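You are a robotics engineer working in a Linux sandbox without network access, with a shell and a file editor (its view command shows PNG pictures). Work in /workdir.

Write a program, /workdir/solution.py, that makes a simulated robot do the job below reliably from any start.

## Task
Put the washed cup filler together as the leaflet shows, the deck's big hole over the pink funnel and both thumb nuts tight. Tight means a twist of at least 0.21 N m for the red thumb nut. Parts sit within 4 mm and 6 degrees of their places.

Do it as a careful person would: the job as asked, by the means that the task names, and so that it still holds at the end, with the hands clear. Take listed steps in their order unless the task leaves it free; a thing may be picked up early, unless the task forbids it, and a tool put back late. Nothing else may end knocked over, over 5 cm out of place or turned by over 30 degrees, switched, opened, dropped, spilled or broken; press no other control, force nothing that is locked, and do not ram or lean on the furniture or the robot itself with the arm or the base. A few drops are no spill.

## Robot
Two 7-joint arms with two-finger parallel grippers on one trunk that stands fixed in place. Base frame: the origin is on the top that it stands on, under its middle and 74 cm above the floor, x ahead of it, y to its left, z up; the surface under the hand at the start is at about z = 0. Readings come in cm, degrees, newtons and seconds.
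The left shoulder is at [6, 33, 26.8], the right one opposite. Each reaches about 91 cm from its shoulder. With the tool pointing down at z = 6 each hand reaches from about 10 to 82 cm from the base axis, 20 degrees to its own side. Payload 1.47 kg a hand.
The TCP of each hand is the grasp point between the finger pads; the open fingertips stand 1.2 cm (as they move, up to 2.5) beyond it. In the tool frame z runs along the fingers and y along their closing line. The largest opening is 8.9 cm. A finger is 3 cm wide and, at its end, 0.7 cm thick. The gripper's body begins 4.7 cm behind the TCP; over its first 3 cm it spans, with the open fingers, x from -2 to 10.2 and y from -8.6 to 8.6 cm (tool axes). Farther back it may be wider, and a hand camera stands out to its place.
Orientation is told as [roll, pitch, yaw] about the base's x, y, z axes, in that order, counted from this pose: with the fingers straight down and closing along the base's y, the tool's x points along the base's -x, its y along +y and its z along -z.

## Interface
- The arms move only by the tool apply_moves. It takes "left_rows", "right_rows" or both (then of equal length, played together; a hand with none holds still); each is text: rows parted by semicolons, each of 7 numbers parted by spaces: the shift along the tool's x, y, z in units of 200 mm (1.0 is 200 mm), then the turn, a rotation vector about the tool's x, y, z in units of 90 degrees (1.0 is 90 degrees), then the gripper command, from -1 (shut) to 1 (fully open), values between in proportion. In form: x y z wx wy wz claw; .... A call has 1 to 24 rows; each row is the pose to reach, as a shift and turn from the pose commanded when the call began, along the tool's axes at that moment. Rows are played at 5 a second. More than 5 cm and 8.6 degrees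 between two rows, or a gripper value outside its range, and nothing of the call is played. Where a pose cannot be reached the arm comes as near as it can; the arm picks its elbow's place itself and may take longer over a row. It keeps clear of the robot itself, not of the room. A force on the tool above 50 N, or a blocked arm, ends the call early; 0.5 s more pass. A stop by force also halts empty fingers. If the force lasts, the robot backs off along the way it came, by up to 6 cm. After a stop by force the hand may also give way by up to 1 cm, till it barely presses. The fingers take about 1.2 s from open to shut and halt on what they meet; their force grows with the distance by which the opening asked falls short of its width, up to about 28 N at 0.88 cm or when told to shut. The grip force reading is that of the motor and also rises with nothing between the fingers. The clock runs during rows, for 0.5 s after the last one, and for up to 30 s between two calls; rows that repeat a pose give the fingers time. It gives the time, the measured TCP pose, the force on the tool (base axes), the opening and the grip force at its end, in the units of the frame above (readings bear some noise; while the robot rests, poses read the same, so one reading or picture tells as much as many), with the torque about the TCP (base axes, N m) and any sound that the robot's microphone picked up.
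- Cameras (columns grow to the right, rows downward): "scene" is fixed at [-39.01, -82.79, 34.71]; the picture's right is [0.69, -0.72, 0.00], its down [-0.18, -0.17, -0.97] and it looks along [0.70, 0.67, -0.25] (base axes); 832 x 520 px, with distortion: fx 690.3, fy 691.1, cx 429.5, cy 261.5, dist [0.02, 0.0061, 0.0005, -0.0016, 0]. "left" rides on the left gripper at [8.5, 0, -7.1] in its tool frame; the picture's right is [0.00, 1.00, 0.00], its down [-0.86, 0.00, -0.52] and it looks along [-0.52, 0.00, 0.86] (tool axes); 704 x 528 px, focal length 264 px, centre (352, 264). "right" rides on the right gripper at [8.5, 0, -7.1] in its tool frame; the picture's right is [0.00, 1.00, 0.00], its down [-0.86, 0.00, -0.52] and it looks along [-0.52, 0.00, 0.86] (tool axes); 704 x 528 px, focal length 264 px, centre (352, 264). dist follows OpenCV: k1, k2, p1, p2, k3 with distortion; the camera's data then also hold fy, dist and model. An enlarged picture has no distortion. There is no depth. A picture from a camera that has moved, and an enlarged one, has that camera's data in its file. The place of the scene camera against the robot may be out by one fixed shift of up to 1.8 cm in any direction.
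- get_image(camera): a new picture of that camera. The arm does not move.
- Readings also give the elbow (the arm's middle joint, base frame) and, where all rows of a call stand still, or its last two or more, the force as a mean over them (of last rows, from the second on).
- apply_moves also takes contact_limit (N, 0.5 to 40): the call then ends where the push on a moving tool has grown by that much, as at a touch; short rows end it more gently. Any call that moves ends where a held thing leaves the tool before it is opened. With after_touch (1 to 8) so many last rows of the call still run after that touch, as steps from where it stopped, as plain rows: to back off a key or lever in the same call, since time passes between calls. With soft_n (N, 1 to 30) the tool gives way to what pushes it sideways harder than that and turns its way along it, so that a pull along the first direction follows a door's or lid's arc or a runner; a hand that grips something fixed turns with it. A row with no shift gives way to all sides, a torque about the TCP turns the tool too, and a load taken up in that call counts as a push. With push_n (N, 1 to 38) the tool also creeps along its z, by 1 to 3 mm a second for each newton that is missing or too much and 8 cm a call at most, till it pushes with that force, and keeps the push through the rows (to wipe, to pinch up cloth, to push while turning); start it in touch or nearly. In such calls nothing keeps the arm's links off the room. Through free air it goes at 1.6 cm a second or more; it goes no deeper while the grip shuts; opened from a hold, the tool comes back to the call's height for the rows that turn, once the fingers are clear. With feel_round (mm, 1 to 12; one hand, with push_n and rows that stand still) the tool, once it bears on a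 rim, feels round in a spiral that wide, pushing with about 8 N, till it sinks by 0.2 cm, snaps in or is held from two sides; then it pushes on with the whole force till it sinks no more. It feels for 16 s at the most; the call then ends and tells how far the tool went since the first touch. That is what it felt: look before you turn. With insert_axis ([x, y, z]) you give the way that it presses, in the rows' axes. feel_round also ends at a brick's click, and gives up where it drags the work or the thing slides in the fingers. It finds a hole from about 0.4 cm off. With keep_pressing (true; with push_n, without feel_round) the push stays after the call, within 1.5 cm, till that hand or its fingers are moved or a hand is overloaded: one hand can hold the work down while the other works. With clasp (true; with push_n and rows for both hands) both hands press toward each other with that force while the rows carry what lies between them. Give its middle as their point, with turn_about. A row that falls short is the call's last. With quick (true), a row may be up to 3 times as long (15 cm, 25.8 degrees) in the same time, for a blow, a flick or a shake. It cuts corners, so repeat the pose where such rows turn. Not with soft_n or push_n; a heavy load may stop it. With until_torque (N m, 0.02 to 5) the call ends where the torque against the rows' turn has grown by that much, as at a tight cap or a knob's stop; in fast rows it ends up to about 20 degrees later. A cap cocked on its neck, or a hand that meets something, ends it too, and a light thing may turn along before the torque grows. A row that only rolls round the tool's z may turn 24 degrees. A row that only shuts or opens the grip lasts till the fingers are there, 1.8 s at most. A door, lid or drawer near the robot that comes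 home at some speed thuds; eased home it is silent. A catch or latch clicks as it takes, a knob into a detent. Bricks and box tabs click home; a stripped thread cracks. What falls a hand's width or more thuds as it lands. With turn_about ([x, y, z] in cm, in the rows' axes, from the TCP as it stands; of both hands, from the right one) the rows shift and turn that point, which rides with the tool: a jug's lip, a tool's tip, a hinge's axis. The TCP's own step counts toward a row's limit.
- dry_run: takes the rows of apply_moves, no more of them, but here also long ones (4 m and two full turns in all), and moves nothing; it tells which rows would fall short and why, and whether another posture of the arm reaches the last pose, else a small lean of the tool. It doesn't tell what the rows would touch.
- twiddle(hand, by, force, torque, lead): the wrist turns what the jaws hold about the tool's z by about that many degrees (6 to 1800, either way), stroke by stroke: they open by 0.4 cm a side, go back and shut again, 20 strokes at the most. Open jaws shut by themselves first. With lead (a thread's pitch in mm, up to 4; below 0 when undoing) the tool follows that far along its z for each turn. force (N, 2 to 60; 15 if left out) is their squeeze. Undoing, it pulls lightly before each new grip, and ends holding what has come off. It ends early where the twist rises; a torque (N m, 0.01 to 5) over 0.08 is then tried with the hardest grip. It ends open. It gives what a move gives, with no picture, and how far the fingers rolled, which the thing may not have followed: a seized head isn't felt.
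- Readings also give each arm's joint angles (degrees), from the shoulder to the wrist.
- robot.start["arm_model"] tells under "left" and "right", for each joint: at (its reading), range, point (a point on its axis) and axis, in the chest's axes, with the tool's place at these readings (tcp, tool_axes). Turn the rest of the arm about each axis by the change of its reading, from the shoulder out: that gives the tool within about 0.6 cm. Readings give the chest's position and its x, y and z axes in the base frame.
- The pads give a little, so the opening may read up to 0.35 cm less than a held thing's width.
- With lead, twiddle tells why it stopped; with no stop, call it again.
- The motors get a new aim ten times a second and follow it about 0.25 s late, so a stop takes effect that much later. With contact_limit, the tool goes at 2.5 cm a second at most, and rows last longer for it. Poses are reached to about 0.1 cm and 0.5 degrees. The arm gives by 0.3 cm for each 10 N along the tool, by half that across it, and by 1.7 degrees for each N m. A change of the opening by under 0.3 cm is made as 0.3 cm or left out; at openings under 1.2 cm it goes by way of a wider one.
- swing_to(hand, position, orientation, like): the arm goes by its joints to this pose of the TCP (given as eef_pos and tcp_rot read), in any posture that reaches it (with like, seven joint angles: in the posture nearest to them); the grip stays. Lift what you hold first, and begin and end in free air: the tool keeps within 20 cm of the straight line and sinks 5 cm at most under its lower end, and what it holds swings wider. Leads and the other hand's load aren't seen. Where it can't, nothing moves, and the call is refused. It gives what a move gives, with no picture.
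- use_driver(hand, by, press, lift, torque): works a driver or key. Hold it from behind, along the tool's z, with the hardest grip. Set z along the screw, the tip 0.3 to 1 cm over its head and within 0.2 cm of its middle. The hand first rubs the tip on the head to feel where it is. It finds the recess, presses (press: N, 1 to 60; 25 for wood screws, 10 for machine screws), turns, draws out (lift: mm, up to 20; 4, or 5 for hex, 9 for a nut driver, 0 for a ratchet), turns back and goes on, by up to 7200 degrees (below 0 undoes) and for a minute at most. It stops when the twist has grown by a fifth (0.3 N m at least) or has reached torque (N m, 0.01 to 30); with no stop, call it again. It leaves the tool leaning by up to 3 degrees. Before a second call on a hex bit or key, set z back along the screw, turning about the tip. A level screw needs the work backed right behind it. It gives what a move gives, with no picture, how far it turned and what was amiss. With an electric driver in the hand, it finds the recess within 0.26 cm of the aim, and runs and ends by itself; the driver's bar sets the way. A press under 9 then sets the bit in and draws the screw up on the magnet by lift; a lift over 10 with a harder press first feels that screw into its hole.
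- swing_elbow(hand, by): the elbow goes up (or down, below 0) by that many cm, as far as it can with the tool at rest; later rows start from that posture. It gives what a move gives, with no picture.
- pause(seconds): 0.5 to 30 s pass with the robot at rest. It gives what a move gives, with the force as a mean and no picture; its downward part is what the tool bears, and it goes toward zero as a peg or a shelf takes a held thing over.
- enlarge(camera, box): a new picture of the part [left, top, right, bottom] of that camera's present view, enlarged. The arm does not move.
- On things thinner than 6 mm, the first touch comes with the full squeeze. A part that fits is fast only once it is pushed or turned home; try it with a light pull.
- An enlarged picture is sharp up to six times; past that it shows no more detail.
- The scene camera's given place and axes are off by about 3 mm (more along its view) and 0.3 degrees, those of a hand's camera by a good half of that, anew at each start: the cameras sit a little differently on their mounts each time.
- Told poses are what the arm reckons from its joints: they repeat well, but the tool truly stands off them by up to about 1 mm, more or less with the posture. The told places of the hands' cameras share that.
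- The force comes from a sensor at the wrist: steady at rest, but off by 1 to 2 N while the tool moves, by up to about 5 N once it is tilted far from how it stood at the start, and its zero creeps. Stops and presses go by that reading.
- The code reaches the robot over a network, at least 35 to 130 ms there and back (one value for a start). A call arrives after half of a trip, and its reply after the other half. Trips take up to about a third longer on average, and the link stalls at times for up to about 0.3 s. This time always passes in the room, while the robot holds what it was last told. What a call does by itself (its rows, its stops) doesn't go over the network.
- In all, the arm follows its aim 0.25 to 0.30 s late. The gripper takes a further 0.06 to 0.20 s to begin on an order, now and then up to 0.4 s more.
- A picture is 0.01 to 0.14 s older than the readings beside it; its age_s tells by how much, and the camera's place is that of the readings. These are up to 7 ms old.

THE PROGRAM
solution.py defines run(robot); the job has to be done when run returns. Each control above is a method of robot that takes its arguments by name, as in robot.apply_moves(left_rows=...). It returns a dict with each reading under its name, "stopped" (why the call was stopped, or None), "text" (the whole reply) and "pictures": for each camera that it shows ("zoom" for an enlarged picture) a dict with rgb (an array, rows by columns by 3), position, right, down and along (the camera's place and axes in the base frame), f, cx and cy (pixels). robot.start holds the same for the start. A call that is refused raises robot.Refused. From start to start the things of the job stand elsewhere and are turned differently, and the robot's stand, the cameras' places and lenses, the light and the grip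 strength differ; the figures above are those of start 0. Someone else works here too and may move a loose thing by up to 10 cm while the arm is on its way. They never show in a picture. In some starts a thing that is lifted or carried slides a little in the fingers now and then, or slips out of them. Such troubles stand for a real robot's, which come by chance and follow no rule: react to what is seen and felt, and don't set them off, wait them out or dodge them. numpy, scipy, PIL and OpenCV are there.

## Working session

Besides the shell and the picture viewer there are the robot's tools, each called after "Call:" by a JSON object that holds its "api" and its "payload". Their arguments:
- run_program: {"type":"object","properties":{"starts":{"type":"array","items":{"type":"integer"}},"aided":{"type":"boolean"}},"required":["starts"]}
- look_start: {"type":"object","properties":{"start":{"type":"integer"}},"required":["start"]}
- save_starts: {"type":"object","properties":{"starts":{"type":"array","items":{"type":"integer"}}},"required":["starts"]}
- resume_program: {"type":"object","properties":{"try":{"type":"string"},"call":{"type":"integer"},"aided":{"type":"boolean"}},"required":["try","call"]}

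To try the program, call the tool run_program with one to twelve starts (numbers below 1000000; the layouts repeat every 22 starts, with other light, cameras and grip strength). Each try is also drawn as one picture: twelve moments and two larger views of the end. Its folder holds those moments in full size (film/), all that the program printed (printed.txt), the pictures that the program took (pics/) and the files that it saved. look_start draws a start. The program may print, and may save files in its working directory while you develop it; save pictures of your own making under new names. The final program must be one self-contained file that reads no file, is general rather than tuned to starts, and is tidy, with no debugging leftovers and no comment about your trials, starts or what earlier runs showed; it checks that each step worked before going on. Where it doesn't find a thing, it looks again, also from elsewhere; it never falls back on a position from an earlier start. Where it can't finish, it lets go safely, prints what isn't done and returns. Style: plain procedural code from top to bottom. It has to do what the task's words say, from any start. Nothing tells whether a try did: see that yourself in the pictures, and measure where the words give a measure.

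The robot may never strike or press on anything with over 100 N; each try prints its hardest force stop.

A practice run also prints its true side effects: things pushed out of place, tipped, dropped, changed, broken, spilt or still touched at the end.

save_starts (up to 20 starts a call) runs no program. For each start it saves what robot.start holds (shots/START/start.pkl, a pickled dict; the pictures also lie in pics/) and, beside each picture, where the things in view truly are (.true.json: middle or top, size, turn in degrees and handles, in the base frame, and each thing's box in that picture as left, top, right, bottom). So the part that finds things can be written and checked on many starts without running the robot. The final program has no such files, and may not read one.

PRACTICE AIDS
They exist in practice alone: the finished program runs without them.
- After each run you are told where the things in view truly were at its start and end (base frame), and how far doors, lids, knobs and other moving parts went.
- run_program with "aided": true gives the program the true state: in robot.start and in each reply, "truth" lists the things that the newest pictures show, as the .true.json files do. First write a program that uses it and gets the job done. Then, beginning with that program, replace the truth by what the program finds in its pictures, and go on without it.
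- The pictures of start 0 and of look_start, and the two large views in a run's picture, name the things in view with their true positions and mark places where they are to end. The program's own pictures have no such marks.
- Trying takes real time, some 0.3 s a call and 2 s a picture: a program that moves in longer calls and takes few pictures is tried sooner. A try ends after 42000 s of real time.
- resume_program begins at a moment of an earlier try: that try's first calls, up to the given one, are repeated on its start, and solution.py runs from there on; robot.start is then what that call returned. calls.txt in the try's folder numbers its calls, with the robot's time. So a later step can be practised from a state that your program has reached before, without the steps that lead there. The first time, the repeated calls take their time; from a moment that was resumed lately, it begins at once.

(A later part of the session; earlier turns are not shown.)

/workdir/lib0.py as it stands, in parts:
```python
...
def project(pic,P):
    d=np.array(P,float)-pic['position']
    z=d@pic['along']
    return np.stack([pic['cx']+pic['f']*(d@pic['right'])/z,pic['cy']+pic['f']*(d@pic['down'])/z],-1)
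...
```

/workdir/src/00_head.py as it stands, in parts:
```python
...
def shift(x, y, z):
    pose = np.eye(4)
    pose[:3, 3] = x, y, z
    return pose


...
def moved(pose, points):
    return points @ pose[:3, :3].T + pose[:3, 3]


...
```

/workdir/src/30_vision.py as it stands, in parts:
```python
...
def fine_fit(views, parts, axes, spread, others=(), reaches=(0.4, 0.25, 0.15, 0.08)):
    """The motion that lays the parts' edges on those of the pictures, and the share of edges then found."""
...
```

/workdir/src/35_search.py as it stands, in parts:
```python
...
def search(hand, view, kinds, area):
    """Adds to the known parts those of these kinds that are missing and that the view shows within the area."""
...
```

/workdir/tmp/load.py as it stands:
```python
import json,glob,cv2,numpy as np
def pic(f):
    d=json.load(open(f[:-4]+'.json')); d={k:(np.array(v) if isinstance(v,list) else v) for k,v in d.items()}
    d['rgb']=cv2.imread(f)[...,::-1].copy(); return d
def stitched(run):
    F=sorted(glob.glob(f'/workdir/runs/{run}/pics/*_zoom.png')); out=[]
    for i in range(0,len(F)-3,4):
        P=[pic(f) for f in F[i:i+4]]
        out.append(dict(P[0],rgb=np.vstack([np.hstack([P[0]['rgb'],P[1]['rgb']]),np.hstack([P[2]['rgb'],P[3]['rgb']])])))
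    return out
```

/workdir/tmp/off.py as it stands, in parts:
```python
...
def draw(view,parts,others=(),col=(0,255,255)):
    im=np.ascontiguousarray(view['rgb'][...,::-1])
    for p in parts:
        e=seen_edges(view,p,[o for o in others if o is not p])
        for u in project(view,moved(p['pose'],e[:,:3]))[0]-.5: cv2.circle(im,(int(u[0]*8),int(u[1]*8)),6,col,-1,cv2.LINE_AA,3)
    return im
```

View /workdir/tmp/m1.png

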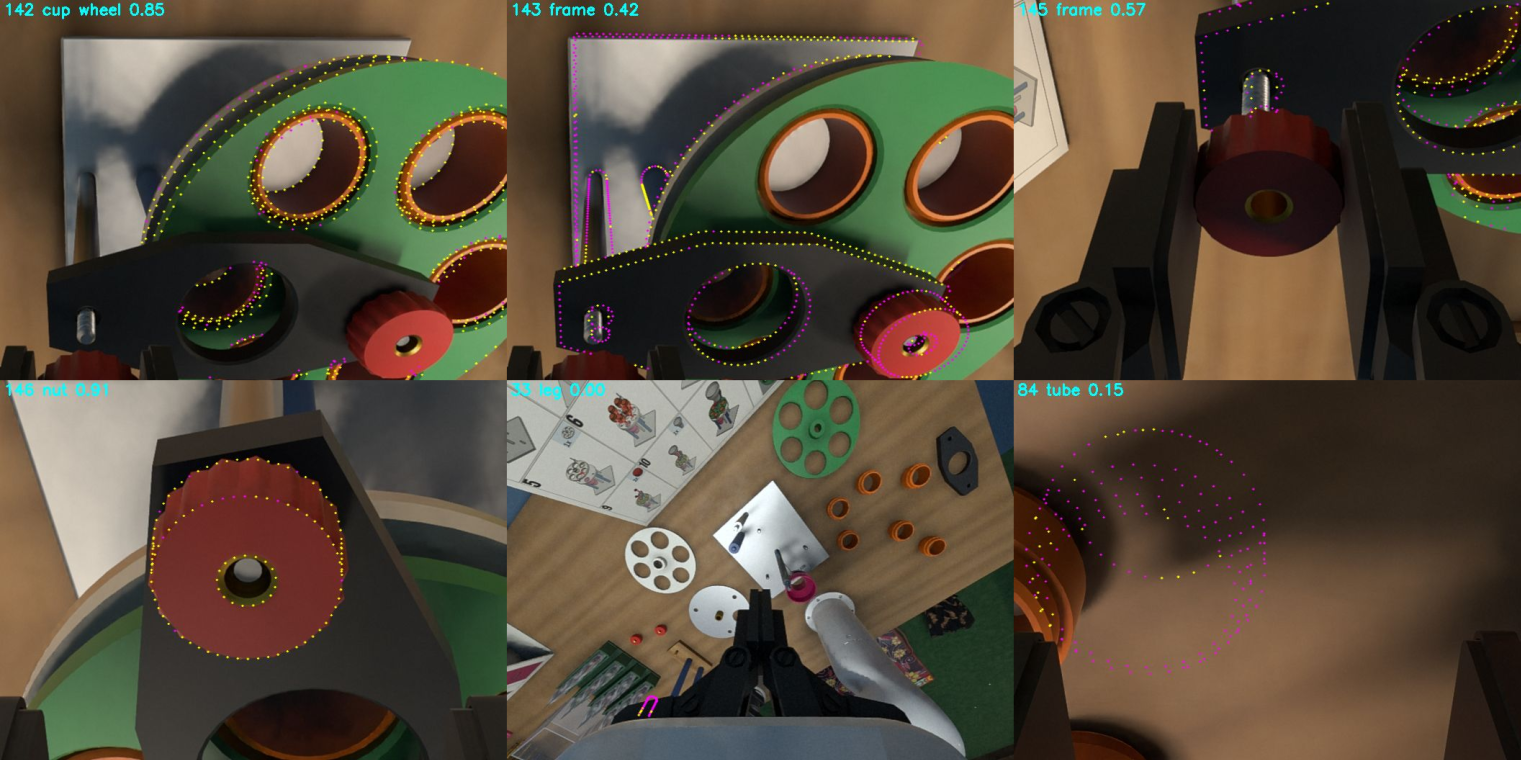

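```bash
cd /workdir && for d in runs/017_start*; do awk -v d=$d '/==/{h=$0} /assembly/{a=a" "$0} /==/{a=""} /pressed, left (0\.[3-9]|[1-9])/{print d, h; print "    " a; print $0}' $d/log.txt; done | sed 's/\[v[0-9]*\]//g; s/  */ /g' | cut -c1-200; grep -A26 "== 12" runs/017_start1/log.txt | sed 's/stopped in row.*commanded//' | cut -c1-150
```

```text
runs/017_start1 == 12 cover wheel time 407 calls 310
 assembly True [ 32.64 -13.35] -0.34 fit 0.83 assembly False [ 32.65 -13.34] 1.52 fit 0.49
 pressed, left 2.21 [-0.3, 0.1, -1.0] [0.01, -0.02, -0.02]
runs/017_start6 == 14 nut time 448 calls 372
 assembly True [ 27.87 -33. ] 0.38 fit 0.88 assembly False [ 27.86 -33.04] -0.29 fit 0.81
 pressed, left 0.65 [-0.7, 0.7, 0.5] [-0.04, -0.01, 0.01]
runs/017_start6 == 14 nut time 448 calls 372
 assembly True [ 27.87 -33. ] 0.38 fit 0.88 assembly False [ 27.86 -33.04] -0.29 fit 0.81
 pressed, left 0.56 [-0.2, 0.7, -0.1] [-0.05, 0.0, 0.01]
runs/017_start6 == 14 nut time 448 calls 372
 assembly True [ 27.87 -33. ] 0.38 fit 0.88 assembly False [ 27.86 -33.04] -0.29 fit 0.81
 pressed, left 0.76 [-0.1, 0.2, 0.8] [-0.04, 0.01, 0.0]
runs/017_start6 == 15 nut time 656 calls 414
 assembly True [ 27.88 -32.93] -0.17 fit 0.92 assembly False [ 27.85 -32.97] -0.71 fit 0.80
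 pressed, left 0.71 [-0.5, -0.1, 0.4] [-0.07, -0.05, 0.0]
runs/017_start6 == 15 nut time 656 calls 414
 assembly True [ 27.88 -32.93] -0.17 fit 0.92 assembly False [ 27.85 -32.97] -0.71 fit 0.80
 pressed, left 0.64 [-1.0, -0.1, 0.5] [-0.02, -0.08, 0.01]
runs/017_start6 == 15 nut time 656 calls 414
 assembly True [ 27.88 -32.93] -0.17 fit 0.92 assembly False [ 27.85 -32.97] -0.71 fit 0.80
 pressed, left 0.69 [-1.0, 0.2, 0.4] [-0.02, -0.07, 0.0]
== 12 cover wheel time 407 calls 310
grasp right cost 2.2 lean 0 pick [ 40.   0. 185.] put [ 33.  36. 187.] yaw 210 j3 -6.7
[v113][v114]   recheck hopper [ 43.8 -49.2] fit 0.88
[v115]   before grasp [ 45.97 -32.69  -0.  ] moved [0.05 0.39] fit 0.92
   width 2.79 27.5 [-0.1, -0.3, 0.2]
[v116]   in hand [0.01 0.09 0.  ] [0.  0.1 0.1] fit 0.91 2.79
[v117]   in hand [-0.    0.07 -0.01] [-0.  0.  0.] fit 0.91 2.79
[v118]   assembly True [ 32.64 -13.35] -0.34 fit 0.83
[v119]   assembly False [ 32.65 -13.34] 1.52 fit 0.49
[v120]   in hand [0.07 0.02 0.  ] [-0.1  0.1  0. ] fit 0.90 2.79
   stopped:  [-0.6, -0.1, 0.4] [33.11, -13.2, 21.02]
   stopped:   [-0.2, 0.4, -1.1] [32.95, -13.23, 20.92]
   stopped:   [-0.3, 0.1, -1.0] [33.0, -13.23, 20.96]
   pressed, left 2.21 [-0.3, 0.1, -1.0] [0.01, -0.02, -0.02]
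[v121]   in hand [ 0.06  0.02 -0.02] [ 0.1 -2.3 -0.1] fit 0.91 2.79
   stopped:  [-1.3, 0.4, -0.3] [32.89, -13.24, 20.94]
   stopped:   [-0.1, -0.1, -1.5] [32.9, -13.26, 20.94]
   stopped:   [-1.3, 0.5, -0.4] [32.88, -13.2, 20.86]
   stopped:   [-1.0, 0.9, -0.3] [32.85, -13.19, 20.83]
   stopped:   [-0.2, 2.0, -0.5] [32.79, -13.22, 20.86]
   stopped:   [-0.9, 1.6, -1.7] [32.8, -13.15, 20.78]
   stopped:  [-1.4, 0.2, -0.3] [32.78, -13.12, 18.8]
   pressed, left 0.06 [-1.4, 0.2, -0.3] [-0.04, -0.11, -0.01]
[v122]   check [0.14 0.14 0.08] [-0.1 -0.   0. ] fit 0.93
== 13 bridge time 452 calls 346
grasp right cost 3.3 lean 18 pick [ 28. -35. 147.] put [ 37.  32. 211.] yaw 180 j3 -2.2
[v123]   before grasp [ 29.69 -49.31   0.  ] moved [0.07 0.03] fit 0.95
```

```bash
cd /workdir/tmp && cat > t4.py <<'EOF'
from off import *
import re
def show(*a): pass
def loadv(f):
    d=pickle.load(open(f,'rb')); rgb=cv2.imdecode(d['jpg'],1)[...,::-1].copy()
    soft=cv2.GaussianBlur(np.sqrt(rgb.astype(np.float32))*16,(0,0),1.1)
    d.update(rgb=rgb,slopes=(cv2.Sobel(soft,-1,1,0)/8,cv2.Sobel(soft,-1,0,1)/8)); return d
def firsts(run,kind):
    out=[]
    for d in sorted(glob.glob(f'/workdir/runs/{run}_start*')):
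        L=open(d+'/log.txt').read()
        for blk in L.split('== ')[1:]:
            if re.match(r'\d+ '+kind,blk):
                m=re.search(r'\[v(\d+)\]   in hand',blk)
                if m: out.append(f'{d}/v{int(m.group(1)):03d}.pkl')
    return out
if __name__=='__main__':
    F=firsts('017','leg')[:6]; ims=[]
    for f in F:
        v=loadv(f); p=v['prior'].copy(); 
        m,s=fine_fit([v],[dict(kind='leg',pose=p)],v['tool']@shift(0,0,1.8),[.01,.1,.01,1,.01,0])
        im=draw(v,[dict(kind='leg',pose=m@p)])
        u=project(v,moved(m@p,np.array([[0,0,11.3]])))[0][0].astype(int)
        x0=np.clip(u[0]-110,0,704-220);y0=np.clip(u[1]-130,0,528-220)
        ims.append(cv2.resize(im[y0:y0+220,x0:x0+220],None,fx=2.2,fy=2.2,interpolation=cv2.INTER_CUBIC))
    cv2.imwrite('m1.png',np.vstack([np.hstack(ims[:3]),np.hstack(ims[3:])]))
EOF
python3 t4.py
```

```text
(no output)
```

View /workdir/tmp/m1.png

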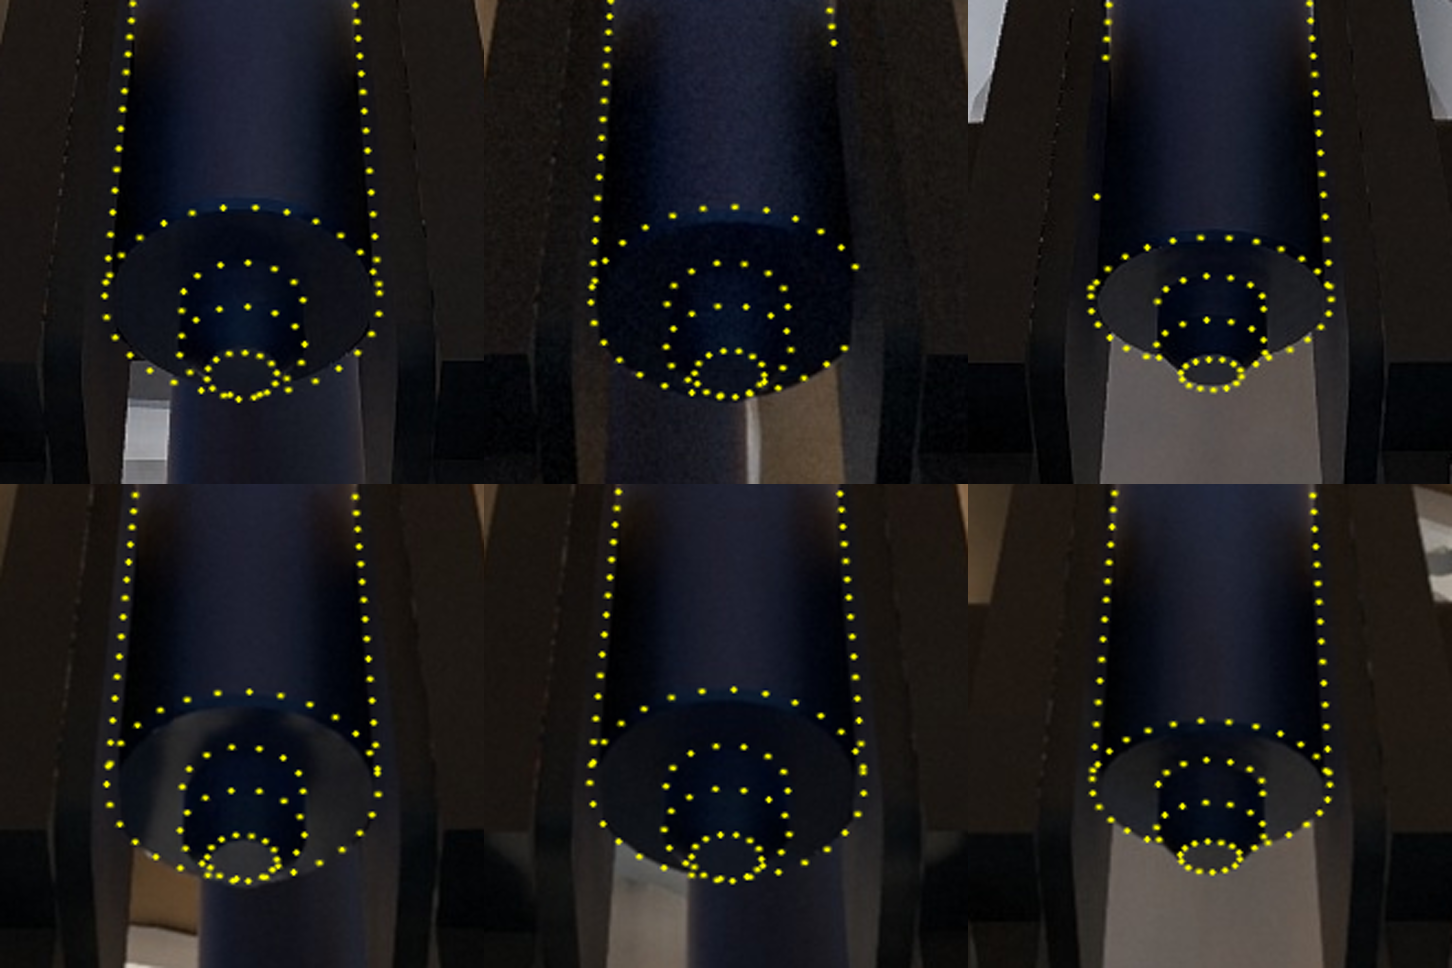

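```bash
cd /workdir && wc -l src/*.py && cat src/00_head.py src/10_shapes.py src/20_edges.py
```

```text
   68 src/00_head.py
   65 src/10_shapes.py
  136 src/20_edges.py
  190 src/25_motion.py
  196 src/30_vision.py
  165 src/35_search.py
  106 src/50_plan.py
  276 src/60_job.py
 1202 total
"""Puts the cup filler together. Lengths are in cm, angles in degrees, poses are 4 x 4 matrices."""
import math

import cv2
import numpy as np
from scipy.spatial.transform import Rotation

HANDS = ('left', 'right')
state = {}


class Trouble(Exception):
    """A step did not work as meant."""


# ---------------------------------------------------------------- poses

def shift(x, y, z):
    pose = np.eye(4)
    pose[:3, 3] = x, y, z
    return pose


def spin(x, y, z):
    """The turn by a rotation vector."""
    pose = np.eye(4)
    pose[:3, :3] = Rotation.from_rotvec([x, y, z], degrees=True).as_matrix()
    return pose


def standing(x, y, z, yaw=0.0):
    return shift(x, y, z) @ spin(0, 0, yaw)


def yaw_of(pose):
    return math.degrees(math.atan2(-pose[0, 1], pose[1, 1]))


def rotation_vector(pose):
    return Rotation.from_matrix(pose[:3, :3]).as_rotvec(degrees=True)


def wrapped(angle, period=360.0):
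    return (angle + period / 2) % period - period / 2


def inverse(pose):
    return np.linalg.inv(pose)


def moved(pose, points):
    return points @ pose[:3, :3].T + pose[:3, 3]


def gap(a, b):
    """The distance and the angle between two poses."""
    return np.linalg.norm(a[:3, 3] - b[:3, 3]), np.linalg.norm(rotation_vector(inverse(a) @ b))


def between(a, b, share):
    pose = a @ spin(*rotation_vector(inverse(a) @ b) * share)
    pose[:3, 3] = a[:3, 3] + (b[:3, 3] - a[:3, 3]) * share
    return pose


DOWN = spin(0, 180, 0)


# ---------------------------------------------------------------- the parts

def profile(*corners):
    """Radius against height, from the bottom up."""
    corners = np.array(corners, float)
    corners[:, 1] += np.arange(len(corners)) * 1e-6
    return corners


def round_piece(x, y, *corners):
    return x, y, profile(*corners)


def on_circle(radius, count):
    return [(radius * math.cos(a), radius * math.sin(a)) for a in np.arange(count) * 2 * np.pi / count]


def shape(solids=(), holes=(), slabs=(), spacing=0.25):
    return dict(solids=list(solids), holes=list(holes), slabs=list(slabs), spacing=spacing)


RING, RODS = (-5.2, 0.0), [(0.0, 0.0), (10.4, 0.0)]
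PINS, CUPS = on_circle(6.2, 3), on_circle(5.2, 6)
PLATE = np.array([(-8.8, -8.5), (12.0, -8.5), (12.0, 8.5), (-8.8, 8.5)])
BRIDGE = np.array([(-6.6, -1.3), (-1.8, -2.8), (1.8, -2.8), (6.6, -1.3),
                   (6.6, 1.3), (1.8, 2.8), (-1.8, 2.8), (-6.6, 1.3)])

SHAPES = {
    'frame': shape(
        [round_piece(*rod, (0.6, 1), (0.6, 17.47), (0.29, 17.5), (0.29, 19.63)) for rod in RODS]
        + [round_piece(*pin, (0.39, 1), (0.39, 2.6), (0.21, 2.8)) for pin in PINS]
        + [round_piece(*RING, (2.56, 8.85), (2.56, 9.4))],
        [round_piece(*RING, (1.78, 8.85), (1.87, 9.4))],
        [(PLATE, profile((0, 0), (0.14, 1)))], spacing=0.4),
    'funnel': shape(
        [round_piece(0, 0, (1.65, 0), (1.65, 2.4), (2.2, 2.4), (2.7, 3.6), (2.7, 5.2))],
        [round_piece(0, 0, (1.51, 0), (1.51, 2.58), (2.49, 3.6), (2.49, 5.2))], spacing=0.35),
    'leg': shape([round_piece(0, 0, (0.9, 0), (0.9, 11.45), (0.4, 11.45), (0.4, 11.8), (0.22, 12))], spacing=0.2),
    'deck': shape(
        [round_piece(0, 0, (7.9, 0), (7.9, 0.6), (0.97, 0.6), (0.97, 2.5), (0.88, 2.6))],
        [round_piece(0, 0, (0.65, 0), (0.65, 2.6)), round_piece(*RING, (1.89, 0), (1.97, 0.6))]
        + [round_piece(*pin, (0.5, 0), (0.58, 0.6)) for pin in PINS], spacing=0.4),
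    'cup wheel': shape(
        [round_piece(0, 0, (7.9, 0), (7.9, 0.8), (1.5, 0.8), (1.5, 2.02), (1.4, 2.12))],
        [round_piece(0, 0, (1.03, 0), (1.03, 2.12))]
        + [round_piece(*cup, (1.97, 0), (1.97, 0.68), (2.06, 0.8)) for cup in CUPS], spacing=0.5),
    'tube': shape(
        [round_piece(0, 0, (1.78, 0), (1.9, 0.17), (1.9, 0.75), (2.15, 0.75), (2.15, 2.15), (1.9, 2.15),
                     (1.9, 2.73), (1.78, 2.9))],
        [round_piece(0, 0, (1.64, 0), (1.64, 2.9))], spacing=0.35),
    'cover wheel': shape(
        [round_piece(0, 0, (7.9, 0), (7.9, 0.8), (1.4, 0.8), (1.4, 1.9), (1.3, 2))],
        [round_piece(0, 0, (0.66, 0), (0.66, 2))]
        + [round_piece(*cup, (2.05, 0), (2.02, 0.65), (2.16, 0.8)) for cup in CUPS], spacing=0.5),
    'bridge': shape(
        holes=[round_piece(0, 0, (2.03, 0), (2.1, 1))] + [round_piece(x, 0, (0.365, 0), (0.44, 1)) for x in (-5.2, 5.2)],
        slabs=[(BRIDGE, profile((0, 0), (0, 1)))]),
    'nut': shape([round_piece(0, 0, (0.7, 0), (0.7, 0.45), (1.41, 0.45), (1.355, 1.5))],
                 [round_piece(0, 0, (0.33, 0), (0.42, 1.5))], spacing=0.15),
    'hopper': shape(
        [round_piece(0, 0, (1.95, 0), (1.95, 2.2), (2.57, 2.2), (2.57, 5.25), (5.3, 8.22), (5.3, 9.8))],
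        [round_piece(0, 0, (1.77, 0), (1.77, 4.85), (5.08, 8.25), (5.08, 9.8))], spacing=0.5),
}


# ---------------------------------------------------------------- a part's edges, as a camera sees them

def inside(shape, points, slack=0.012):
    """Which points, given in the shape's own frame, lie within its material."""
    x, y, z = points[..., 0], points[..., 1], points[..., 2]
    filled = np.zeros(x.shape, bool)
    for cx, cy, outline in shape['solids']:
        radius = np.interp(z, outline[:, 1], outline[:, 0], left=0, right=0)
        filled |= np.hypot(x - cx, y - cy) < radius - slack
    for corners, outline in shape['slabs']:
        inset = np.interp(z, outline[:, 1], outline[:, 0], left=np.inf, right=np.inf)
        within = np.ones(x.shape, bool)
        for a, b in zip(corners, np.roll(corners, -1, 0)):
            along = (b - a) / np.linalg.norm(b - a)
            within &= along[0] * (y - a[1]) - along[1] * (x - a[0]) > inset + slack
        filled |= within
    for cx, cy, outline in shape['holes']:
        radius = np.interp(z, outline[:, 1], outline[:, 0], left=-1, right=-1)
        filled &= np.hypot(x - cx, y - cy) > radius + slack
    return filled


def segment(a, b, spacing):
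    """Points along a straight edge, each with the edge's direction."""
    a, b = np.array(a, float), np.array(b, float)
    length = np.linalg.norm(b - a)
    count = max(3, int(length / spacing))
    share = ((np.arange(count) + 0.5) / count)[:, None]
    return np.hstack([a + (b - a) * share, np.tile((b - a) / length, (count, 1))])


def circle(cx, cy, z, radius, spacing):
    """Points round a level circle, each with the edge's direction."""
    angle = np.linspace(0, 2 * np.pi, max(14, int(2 * np.pi * radius / spacing)), endpoint=False)
    cos, sin = np.cos(angle), np.sin(angle)
    return np.stack([cx + radius * cos, cy + radius * sin, z + 0 * cos, -sin, cos, 0 * cos], 1)


def all_edges(shape, eye):
    """Every rim of the shape, and the flanks of its round pieces as seen from the eye."""
    spacing = shape['spacing']
    edges = []
    for cx, cy, outline in shape['solids'] + shape['holes']:
        edges += [circle(cx, cy, z, radius, spacing) for radius, z in outline]
    for cx, cy, outline in shape['solids']:
        away = math.hypot(eye[0] - cx, eye[1] - cy)
        toward = math.atan2(eye[1] - cy, eye[0] - cx)
        for (r0, z0), (r1, z1) in zip(outline[:-1], outline[1:]):
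            at_eye = r0 + (r1 - r0) * (eye[2] - z0) / (z1 - z0)
            if z1 - z0 > 1.0 and abs(at_eye) < 0.9 * away:
                for side in (-1, 1):
                    a = toward + side * math.acos(at_eye / away)
                    edges.append(segment([cx + r0 * math.cos(a), cy + r0 * math.sin(a), z0],
                                         [cx + r1 * math.cos(a), cy + r1 * math.sin(a), z1], spacing))
    for corners, outline in shape['slabs']:
        for inset, z in outline:
            rim = corners - inset * np.sign(corners)
            edges += [segment([*a, z], [*b, z], spacing) for a, b in zip(rim, np.roll(rim, -1, 0))]
    return np.vstack(edges)


def crossing(box, points, eye):
    """From which share of the way to the eye, and up to which, each point's ray runs within the box."""
    with np.errstate(divide='ignore', invalid='ignore'):
        shares = (box[:, None] - points) / (eye - points)
    return np.maximum(np.nanmax(shares.min(0), 1), 0), np.minimum(np.nanmin(shares.max(0), 1), 1)


def hidden(part, points, eye):
    """Which points the part hides from the eye."""
    back = inverse(part['pose'])
    points, eye = moved(back, points), moved(back, eye)
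    first, last = crossing(BOUNDS[part['kind']], points, eye)
    hit = last > first
    if hit.any():
        ray = eye - points[hit]
        length = np.linalg.norm(ray, axis=1)
        steps = np.concatenate([[0.04, 0.08, 0.15, 0.25], np.arange(0.4, ((last - first)[hit] * length).max(), 0.35)])
        shares = first[hit, None] + steps / length[:, None]
        hit[hit] = inside(SHAPES[part['kind']], points[hit, None] + ray[:, None] * shares[..., None]).any(1)
    return hit


def bounds(shape):
    points = all_edges(shape, [0, 0, 0])[:, :3]
    return np.array([points.min(0), points.max(0)])


BOUNDS = {kind: bounds(SHAPES[kind]) for kind in SHAPES}


def fingertip(width):
    """How far the fingertips stand beyond the TCP at that opening."""
    return math.sqrt(5.5 ** 2 - (width / 2 - 0.9) ** 2) - 3.0


def gripper_boxes(width):
    """The gripper at that opening, as boxes in the tool's frame. The last is the camera."""
    tip, half = fingertip(width), width / 2
    boxes = []
    for low, high, out in ((1.2, 0, 0.75), (4, 1.2, 1.5), (5.2, 4, 2.6), (6.4, 5.2, 3.8), (9, 6.4, 5)):
        out = min(half + out, 8.6)
        boxes += [[(-1.5, half, tip - low), (1.5, out, tip - high)], [(-1.5, -out, tip - low), (1.5, -half, tip - high)]]
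    boxes += [[(-2, -5.2, -16), (3.6, 5.2, -4.8)], [(-5.7, -3, -12), (-2, 3, -7.7)], [(3.6, -2, -14), (8, 2, -10)],
              [(7.3, -2.5, -12), (10.2, 2.5, -5.5)]]
    return np.array(boxes, float)


def project(view, points):
    """Pixels and depths of points in the base frame."""
    local = (points - view['camera'][:3, 3]) @ view['camera'][:3, :3]
    depth = np.maximum(local[..., 2], 0.1)
    return view['centre'] + view['f'] * local[..., :2] / depth[..., None], depth


def in_sight(view, points):
    """Which points lie in the picture and are not behind the gripper."""
    pixels = project(view, points)[0]
    seen = ((pixels > 3) & (pixels < np.array(view['rgb'].shape[1::-1]) - 3)).all(1)
    back = inverse(view['tool'])
    for box in gripper_boxes(view['width'])[:-1]:
        first, last = crossing(box, moved(back, points), moved(back, view['camera'][:3, 3]))
        seen &= last < first + 0.02
    return seen


def seen_edges(view, part, others=()):
    """The part's edge points, in its own frame, that the view should show."""
    eye = view['camera'][:3, 3]
    edges = all_edges(SHAPES[part['kind']], moved(inverse(part['pose']), eye))
    edges = edges[in_sight(view, moved(part['pose'], edges[:, :3]))]
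    for thing in [part, *others]:
        edges = edges[~hidden(thing, moved(part['pose'], edges[:, :3]), eye)]
    return edges
```

```bash
cd /workdir && cat src/25_motion.py src/30_vision.py
```

```text
# ---------------------------------------------------------------- moving the arms

SIDE = {'left': 1, 'right': -1}
SAFE_HEIGHT = 22.0
TRAVEL_HEIGHT = 24.5
FULL_OPENING = 8.89


def command(name, **arguments):
    state['calls'] = state.get('calls', 0) + 1  #D
    try:
        reply = getattr(state['robot'], name)(**arguments)
    except state['robot'].Refused as refusal:
        raise Trouble('the robot refused a call (%s)' % refusal)
    if 'left_eef_pos' in reply:
        state['readings'] = reply
    if reply.get('heard'): note('   heard', reply['heard'], reply.get('time'))  #D
    return reply


def reading(hand, name):
    return state['readings'][hand + '_' + name]


def tool_pose(hand):
    pose = shift(*reading(hand, 'eef_pos'))
    pose[:3, :3] = Rotation.from_euler('xyz', reading(hand, 'tcp_rot'), degrees=True).as_matrix()
    return pose @ DOWN


def other_hand(hand):
    return HANDS[1 - HANDS.index(hand)]


def bearing(hand, pose):
    """The pose's distance and direction from the shoulder, and how far the wrist is wound there."""
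    dx, dy = pose[:2, 3] - state['shoulder'][hand]
    direction = math.degrees(math.atan2(dy, dx))
    return math.hypot(dx, dy), direction, SIDE[hand] * (yaw_of(pose) - direction) % 360


def present_winding(hand):
    by_joint = reading(hand, 'joint angles')[6] + 180
    return by_joint + wrapped(bearing(hand, state['aim'][hand])[2] - by_joint)


def about_shoulder(hand, distance, direction, height, winding):
    """The upright tool pose with that bearing."""
    turned = standing(*state['shoulder'][hand], height, direction)
    return turned @ standing(distance, 0, 0, SIDE[hand] * winding) @ DOWN


def line(start, end, step=4.0):
    distance, angle = gap(start, end)
    count = max(1, math.ceil(distance / step), math.ceil(angle / 7.5))
    return [between(start, end, (k + 1) / count) for k in range(count)]


def arc(hand, start, end, winding):
    """The way round the shoulder from start to end, which never winds the wrist past its stops."""
    first = np.array([*bearing(hand, start)[:2], start[2, 3], winding])
    distance, direction, end_winding = bearing(hand, end)
    last = np.array([distance, direction, end[2, 3], end_winding])
    leans = [inverse(about_shoulder(hand, *place)) @ pose for place, pose in ((first, start), (last, end))]
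    count = 1
    while True:
        shares = np.arange(count + 1) / count
        poses = [about_shoulder(hand, *(first + (last - first) * s)) @ between(*leans, s) for s in shares]
        excess = (np.array([gap(a, b) for a, b in zip(poses, poses[1:])]) / [4.0, 7.8]).max()
        if excess <= 1:
            return poses[1:]
        count = math.ceil(count * excess)


def raised(pose, rise):
    return shift(0, 0, rise) @ pose


def above(hand, pose, height):
    """The pose, brought up to at least that height and out from under the arm's own shoulder."""
    outward = pose[:2, 3] - state['shoulder'][hand]
    return shift(*outward * max(0, 21 / np.linalg.norm(outward) - 1), max(0, height - pose[2, 3])) @ pose


def route(hand, start, end, winding, height):
    """The three stretches from start to end: up to the height, across and down."""
    up, over = above(hand, start, height), above(hand, end, height)
    winding += wrapped(bearing(hand, up)[2] - winding)
    return [line(start, up), arc(hand, up, over, winding), line(over, end)]


def rows_for(hand, poses):
    back = inverse(state['aim'][hand])
    claw = np.clip(2 * state['opening'][hand] / FULL_OPENING - 1, -1, 1)
    rows = [[*(back @ pose)[:3, 3] / 20, *rotation_vector(back @ pose) / 90, claw] for pose in poses]
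    return {hand + '_rows': '; '.join(' '.join('%.6f' % value for value in row) for row in rows)}


def nearest_on(way, pose):
    """That pose on the way which lies nearest to the given one."""
    choices = [between(a, b, share) for a, b in zip(way, way[1:]) for share in np.linspace(0, 1, 21)]
    return min(choices, key=lambda choice: math.dist(choice[:3, 3], pose[:3, 3]))


def play(hand, poses, **options):
    """Passes through the poses. Returns why the robot stopped early, if it did."""
    for first in range(0, len(poses), 24):
        some = poses[first:first + 24]
        stopped = command('apply_moves', **rows_for(hand, some), **options)['stopped']
        if stopped:
            note('   stopped:', stopped[:100], reading(hand, 'force'), reading(hand, 'eef_pos'))  #D
            on_line = "on the row's line" in stopped
            state['aim'][hand] = nearest_on([state['aim'][hand], *some], tool_pose(hand)) if on_line else tool_pose(hand)
            return stopped
        state['aim'][hand] = some[-1]
    return None


def reckon(hand):
    """In free air, draws the reckoned aim toward the measured pose. Returns whether the two were close."""
    distance, angle = gap(state['aim'][hand], tool_pose(hand))
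    if distance > 0.2 or angle > 0.6: note('   reckon', round(distance, 2), round(angle, 2))  #D
    share = 1 if distance > 0.2 or angle > 0.6 else 0.35
    state['aim'][hand] = between(state['aim'][hand], tool_pose(hand), share)
    return distance < 1.0 and angle < 4.0


def follow(hand, poses):
    """Passes through poses in free air."""
    stopped = play(hand, poses)
    if stopped or not reckon(hand):
        raise Trouble('the %s arm did not get where it was sent (%s)' % (hand, stopped or 'out of reach'))


def move(hand, goal, step=4.0):
    follow(hand, line(state['aim'][hand], goal, step))


def travel(hand, goal, height=TRAVEL_HEIGHT):
    follow(hand, sum(route(hand, state['aim'][hand], goal, present_winding(hand), height), []))


def feel(hand, goal, step, limit=6):
    """Moves straight toward the goal until something is touched. Returns why it stopped early, if it did."""
    return play(hand, line(state['aim'][hand], goal, step), contact_limit=limit)


def in_reach(hand, goals):
    """Whether the arm can travel to each of the goals in turn; each comes with the height for the way there."""
    poses, winding = [state['aim'][hand]], present_winding(hand)
    for goal, height in goals:
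        up, across, down = route(hand, poses[-1], goal, winding, height)
        way = [up[-1], *across[::-1][::len(across) // 4 + 1][::-1], down[-1]] if height else [goal]
        poses += [pose for last, pose in zip([poses[-1], *way], way) if max(gap(last, pose)) > 0.01]
        winding = bearing(hand, across[-1])[2]
    try:
        text = command('dry_run', **rows_for(hand, poses[1:] or poses))['text']
    except Trouble as trouble:
        note('   dry run refused', trouble)  #D
        return False
    if 'every row is in reach' not in text: note('   dry run:', [np.round(bearing(hand, g)).tolist() for g, h in goals], len(poses) - 1, text[:160])  #D
    return 'every row is in reach' in text


def set_opening(hand, width):
    state['opening'][hand] = width
    return play(hand, [state['aim'][hand]])


def raise_elbow(hand):
    """Swings the elbow back to the middle, where the wrist has all its room to turn."""
    last = np.inf
    while 15 < abs(reading(hand, 'joint angles')[2]) < last - 4:
        last = abs(reading(hand, 'joint angles')[2])
        command('swing_elbow', hand=hand, by=20)
        reckon(hand)


def park(hand):
    if not state['parked'][hand]:
        travel(hand, about_shoulder(hand, 30, SIDE[hand] * 45, 38, np.clip(present_winding(hand), 70, 290)), 30)
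        state['parked'][hand] = True


def clear_way_for(hand):
    park(other_hand(hand))
    state['parked'][hand] = False
    raise_elbow(hand)


# ---------------------------------------------------------------- pictures, and fitting parts to them

WIDTH, HEIGHT, DIRECTIONS = 704, 528, 12
GREY = (0, 180, 0, 0.27)
COLOURS = {  # hue, its tolerance, least and most saturation
    'frame': GREY, 'deck': GREY, 'cup wheel': GREY, 'bridge': GREY, 'hopper': (0, 180, 0, 0.4),
    'funnel': (-18, 12, 0.45, 1), 'leg': (224, 16, 0.25, 1), 'tube': (20, 10, 0.62, 1),
    'cover wheel': (128, 38, 0.14, 1), 'nut': (2, 9, 0.42, 1), 'table': (30, 9, 0.25, 0.64)}


def camera_pose(picture):
    pose = shift(*picture['position'])
    pose[:3, :3] = np.stack([picture['right'], picture['down'], picture['along']], 1)
    return pose


def make_view(hand, picture, width):
    told = camera_pose(picture)
    soft = cv2.GaussianBlur(np.sqrt(picture['rgb'].astype(np.float32)) * 16, (0, 0), 1.1)
    return dict(rgb=picture['rgb'], f=picture['f'], centre=np.array([picture['cx'], picture['cy']]), width=width,
                told=told, camera=told @ state['camera error'][hand], tool=told @ inverse(state['mount'][hand]),
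                slopes=(cv2.Sobel(soft, -1, 1, 0) / 8, cv2.Sobel(soft, -1, 0, 1) / 8))


def look(hand, points=None):
    """The hand camera's whole picture, or that part of it which holds the points, enlarged."""
    box = [0, 0, WIDTH, HEIGHT]
    if points is not None:
        whole = dict(camera=tool_pose(hand) @ state['mount'][hand], f=state['f'][hand], centre=np.array(box[2:]) / 2)
        pixels = np.clip(project(whole, points)[0], 0, box[2:])
        low, high = pixels.min(0), pixels.max(0)
        size = np.array(box[2:]) * np.clip(((high - low + 16) / box[2:]).max(), 1 / 6, 1)
        corner = np.clip((low + high - size) / 2, 0, box[2:] - size)
        box = [int(value) for value in (*corner, *(corner + size))]
    picture = command('enlarge', camera=hand, box=box)['pictures']['zoom']
    return make_view(hand, picture, reading(hand, 'grip_width'))


def look_at(hand, part, margin=0.8):
    points = moved(part['pose'], all_edges(SHAPES[part['kind']], [0, 0, 0])[:, :3])
    return look(hand, np.vstack([points + step for step in np.vstack([np.eye(3), -np.eye(3)]) * margin]))


def pixel_values(image, pixels, *layer):
    columns = np.clip(pixels[..., 0].astype(int), 0, image.shape[-1] - 1)
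    rows = np.clip(pixels[..., 1].astype(int), 0, image.shape[-2] - 1)
    return image[(*layer, rows, columns)]


def colour_mask(view, kind):
    if 'hsv' not in view:
        view['hsv'] = cv2.cvtColor(cv2.GaussianBlur(view['rgb'].astype(np.float32) / 255, (0, 0), 1), cv2.COLOR_RGB2HSV)
    hue, tolerance, least, most = COLOURS[kind]
    saturation = view['hsv'][..., 1]
    return (abs(wrapped(view['hsv'][..., 0] - hue)) <= tolerance) & (saturation >= least) & (saturation <= most)


def edge_distances(view):
    """For each direction, the distance of every pixel from the nearest edge that runs across it."""
    if 'distances' not in view:
        strongest = (view['slopes'][0] ** 2 + view['slopes'][1] ** 2).argmax(2)[..., None]
        dx, dy = (np.take_along_axis(slope, strongest, 2)[..., 0] for slope in view['slopes'])
        edges = cv2.Canny((dx * 50).astype(np.int16), (dy * 50).astype(np.int16), 90, 170, L2gradient=True) > 0
        direction = np.arctan2(dy, dx) / np.pi * DIRECTIONS
        view['distances'] = np.stack([
            cv2.distanceTransform(np.uint8(~edges | (abs(wrapped(direction - k, DIRECTIONS)) > 1.2)), cv2.DIST_L2, 3)
            for k in range(DIRECTIONS)])
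        view['distances'][:, [0, -1]] = view['distances'][:, :, [0, -1]] = 1e3
    return view['distances']


def placed_many(poses, points):
    return points @ poses[:, :3, :3].transpose(0, 2, 1) + poses[:, None, :3, 3]


def nearness(view, edges, poses, slack):
    """For each pose, how closely the edges then lie on edges of the picture, from 0 to 1."""
    scores = []
    for some in np.array_split(poses, len(poses) // 2000 + 1):
        pixels, depth = project(view, placed_many(some, edges[:, :3]))
        along = project(view, placed_many(some, edges[:, :3] + 0.05 * edges[:, 3:]))[0] - pixels
        across = np.rint(np.arctan2(along[..., 0], -along[..., 1]) / np.pi * DIRECTIONS).astype(int) % DIRECTIONS
        distance = pixel_values(edge_distances(view), pixels, across)
        scores.append(np.maximum(0, 1 - distance / (1.5 + slack * view['f'] / depth)).mean(1))
    return np.concatenate(scores)


def twisted(axes, twists):
    """The motions, in the base frame, by shifts along the axes and turns about them."""
    twists = np.atleast_2d(twists)
    motions = np.tile(np.eye(4), (len(twists), 1, 1))
    motions[:, :3, :3] = Rotation.from_rotvec(twists[:, 3:], degrees=True).as_matrix()
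    motions[:, :3, 3] = twists[:, :3]
    return axes @ motions @ inverse(axes)


def thinned(points, count):
    return points[np.linspace(0, len(points) - 1, min(count, len(points))).astype(int)]


def group_edges(view, parts, others):
    """The edges, in the base frame, that the view should show of the parts."""
    edges = []
    for part in parts:
        own = seen_edges(view, part, [thing for thing in [*parts, *others] if thing is not part])
        edges.append(np.hstack([moved(part['pose'], own[:, :3]), own[:, 3:] @ part['pose'][:3, :3].T]))
    return np.vstack(edges)


def displaced(motion, parts):
    return [dict(part, pose=motion @ part['pose']) for part in parts]


def sights_of(views, parts, others, count):
    """Each view that should show something of the parts, with up to that many of their edge points."""
    sights = [(view, thinned(group_edges(view, parts, others), count)) for view in views]
    return [(view, edges) for view, edges in sights if len(edges) > 10]


def rough_fit(views, parts, axes, spread, others=()):
    """The motion of the parts, within that spread along and about the axes, that suits the views best."""
    sights, motion, chance = sights_of(views, parts, others, 160), np.eye(4), np.random.default_rng(0)
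    for scale in (1, 0.45, 0.2) if sights else ():
        twists = chance.uniform(-1, 1, (1200, 6)) * spread * scale
        twists[0] = 0
        motions, slack = twisted(axes, twists) @ motion, 0.1 + 0.3 * scale * max(spread[:3])
        motion = motions[sum(nearness(view, edges, motions, slack) for view, edges in sights).argmax()]
    return motion


def edge_planes(view, edges, pose, reach):
    """Seeks each edge point's edge in the picture, within that reach.

    Returns which were found, the normals of the planes through the camera and the found edges, and cm a pixel.
    """
    pixels, depth = project(view, moved(pose, edges[:, :3]))
    along = project(view, moved(pose, edges[:, :3] + 0.01 * edges[:, 3:]))[0] - pixels
    along /= np.linalg.norm(along, axis=1)[:, None] + 1e-12
    across = along[:, ::-1] * [1, -1]
    grain = depth / view['f']
    limit = np.maximum(reach / grain, 1.5)[:, None]
    steps = np.linspace(-1, 1, 2 * int(min(limit.max() * 3, 80)) + 3) * (limit + 0.4)
    x, y = ((pixels[:, k, None] + across[:, k, None] * steps - 0.5).astype(np.float32) for k in (0, 1))
    dx, dy = (cv2.remap(slope, x, y, cv2.INTER_CUBIC) for slope in view['slopes'])
    rise, skew = (np.linalg.norm(dx * way[:, None, :1] + dy * way[:, None, 1:], axis=2) for way in (across, along))
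    peaks = (rise > np.roll(rise, 1, 1)) & (rise >= np.roll(rise, -1, 1)) & (rise > 2.2 * skew) & (rise > 2)
    peaks[:, [0, -1]] = False
    best = (peaks * rise / (rise + 4) * np.exp(-1.4 * (steps / limit) ** 2)).argmax(1)
    spots = pixels + across * steps[np.arange(len(best)), best][:, None]
    rays = np.c_[(spots - view['centre']) / view['f'], np.ones(len(spots))]
    normals = np.cross(rays, np.c_[along, np.zeros(len(along))]) @ view['camera'][:3, :3].T
    return peaks.any(1), normals / (np.linalg.norm(normals, axis=1)[:, None] + 1e-12), grain


def leverage(axes, points, normals):
    """How far a shift along, or a turn about, each of the axes moves each point along its normal."""
    local, normals = moved(inverse(axes), points), normals @ axes[:3, :3]
    return np.hstack([normals, np.radians(np.cross(local, normals))])


def misses(view, edges, pose, reach):
    """The edge points that were found, their normals, their distances from the found edges, and their weights."""
    found, normals, grain = edge_planes(view, edges, pose, reach)
    points, normals = moved(pose, edges[found, :3]), normals[found]
    distances = ((points - view['camera'][:3, 3]) * normals).sum(1)
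    blur = np.hypot(0.04, 1.5 * grain[found])
    return points, normals, distances, 1 / (blur ** 2 * (1 + (distances / np.maximum(reach / 2.5, grain[found])) ** 2))


def fine_fit(views, parts, axes, spread, others=(), reaches=(0.4, 0.25, 0.15, 0.08)):
    """The motion that lays the parts' edges on those of the pictures, and the share of edges then found."""
    sights, motion = sights_of(views, parts, others, 700), np.eye(4)
    if not sights:
        return motion, 0.0
    stiffness, twist = 1 / (np.square(spread) + 1e-10), np.zeros(6)
    for reach in np.repeat(reaches, 2):
        found = [misses(view, edges, motion, reach) for view, edges in sights]
        points, normals, distances, weights = map(np.concatenate, zip(*found))
        lever = leverage(axes, points, normals)
        twist = twist - np.linalg.solve(lever.T @ (lever * weights[:, None]) + np.diag(stiffness),
                                        lever.T @ (weights * distances) + stiffness * twist)
        motion = twisted(axes, twist)[0]
    return motion, np.concatenate([edge_planes(view, edges, motion, 0.06)[0] for view, edges in sights]).mean()


def fit(views, parts, axes, spread, others=()):
    """The better of two fine fits: one from where the parts are thought to be, one after a rough fit."""
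    motion, score = fine_fit(views, parts, axes, spread, others)
    rough = rough_fit(views, parts, axes, spread, others)
    fine, other_score = fine_fit(views, displaced(rough, parts), axes, spread, others)
    if other_score > score + 0.02:
        motion, score = fine @ rough, other_score
    show(views, displaced(motion, parts), others, score, parts)  #D
    return motion, score
```

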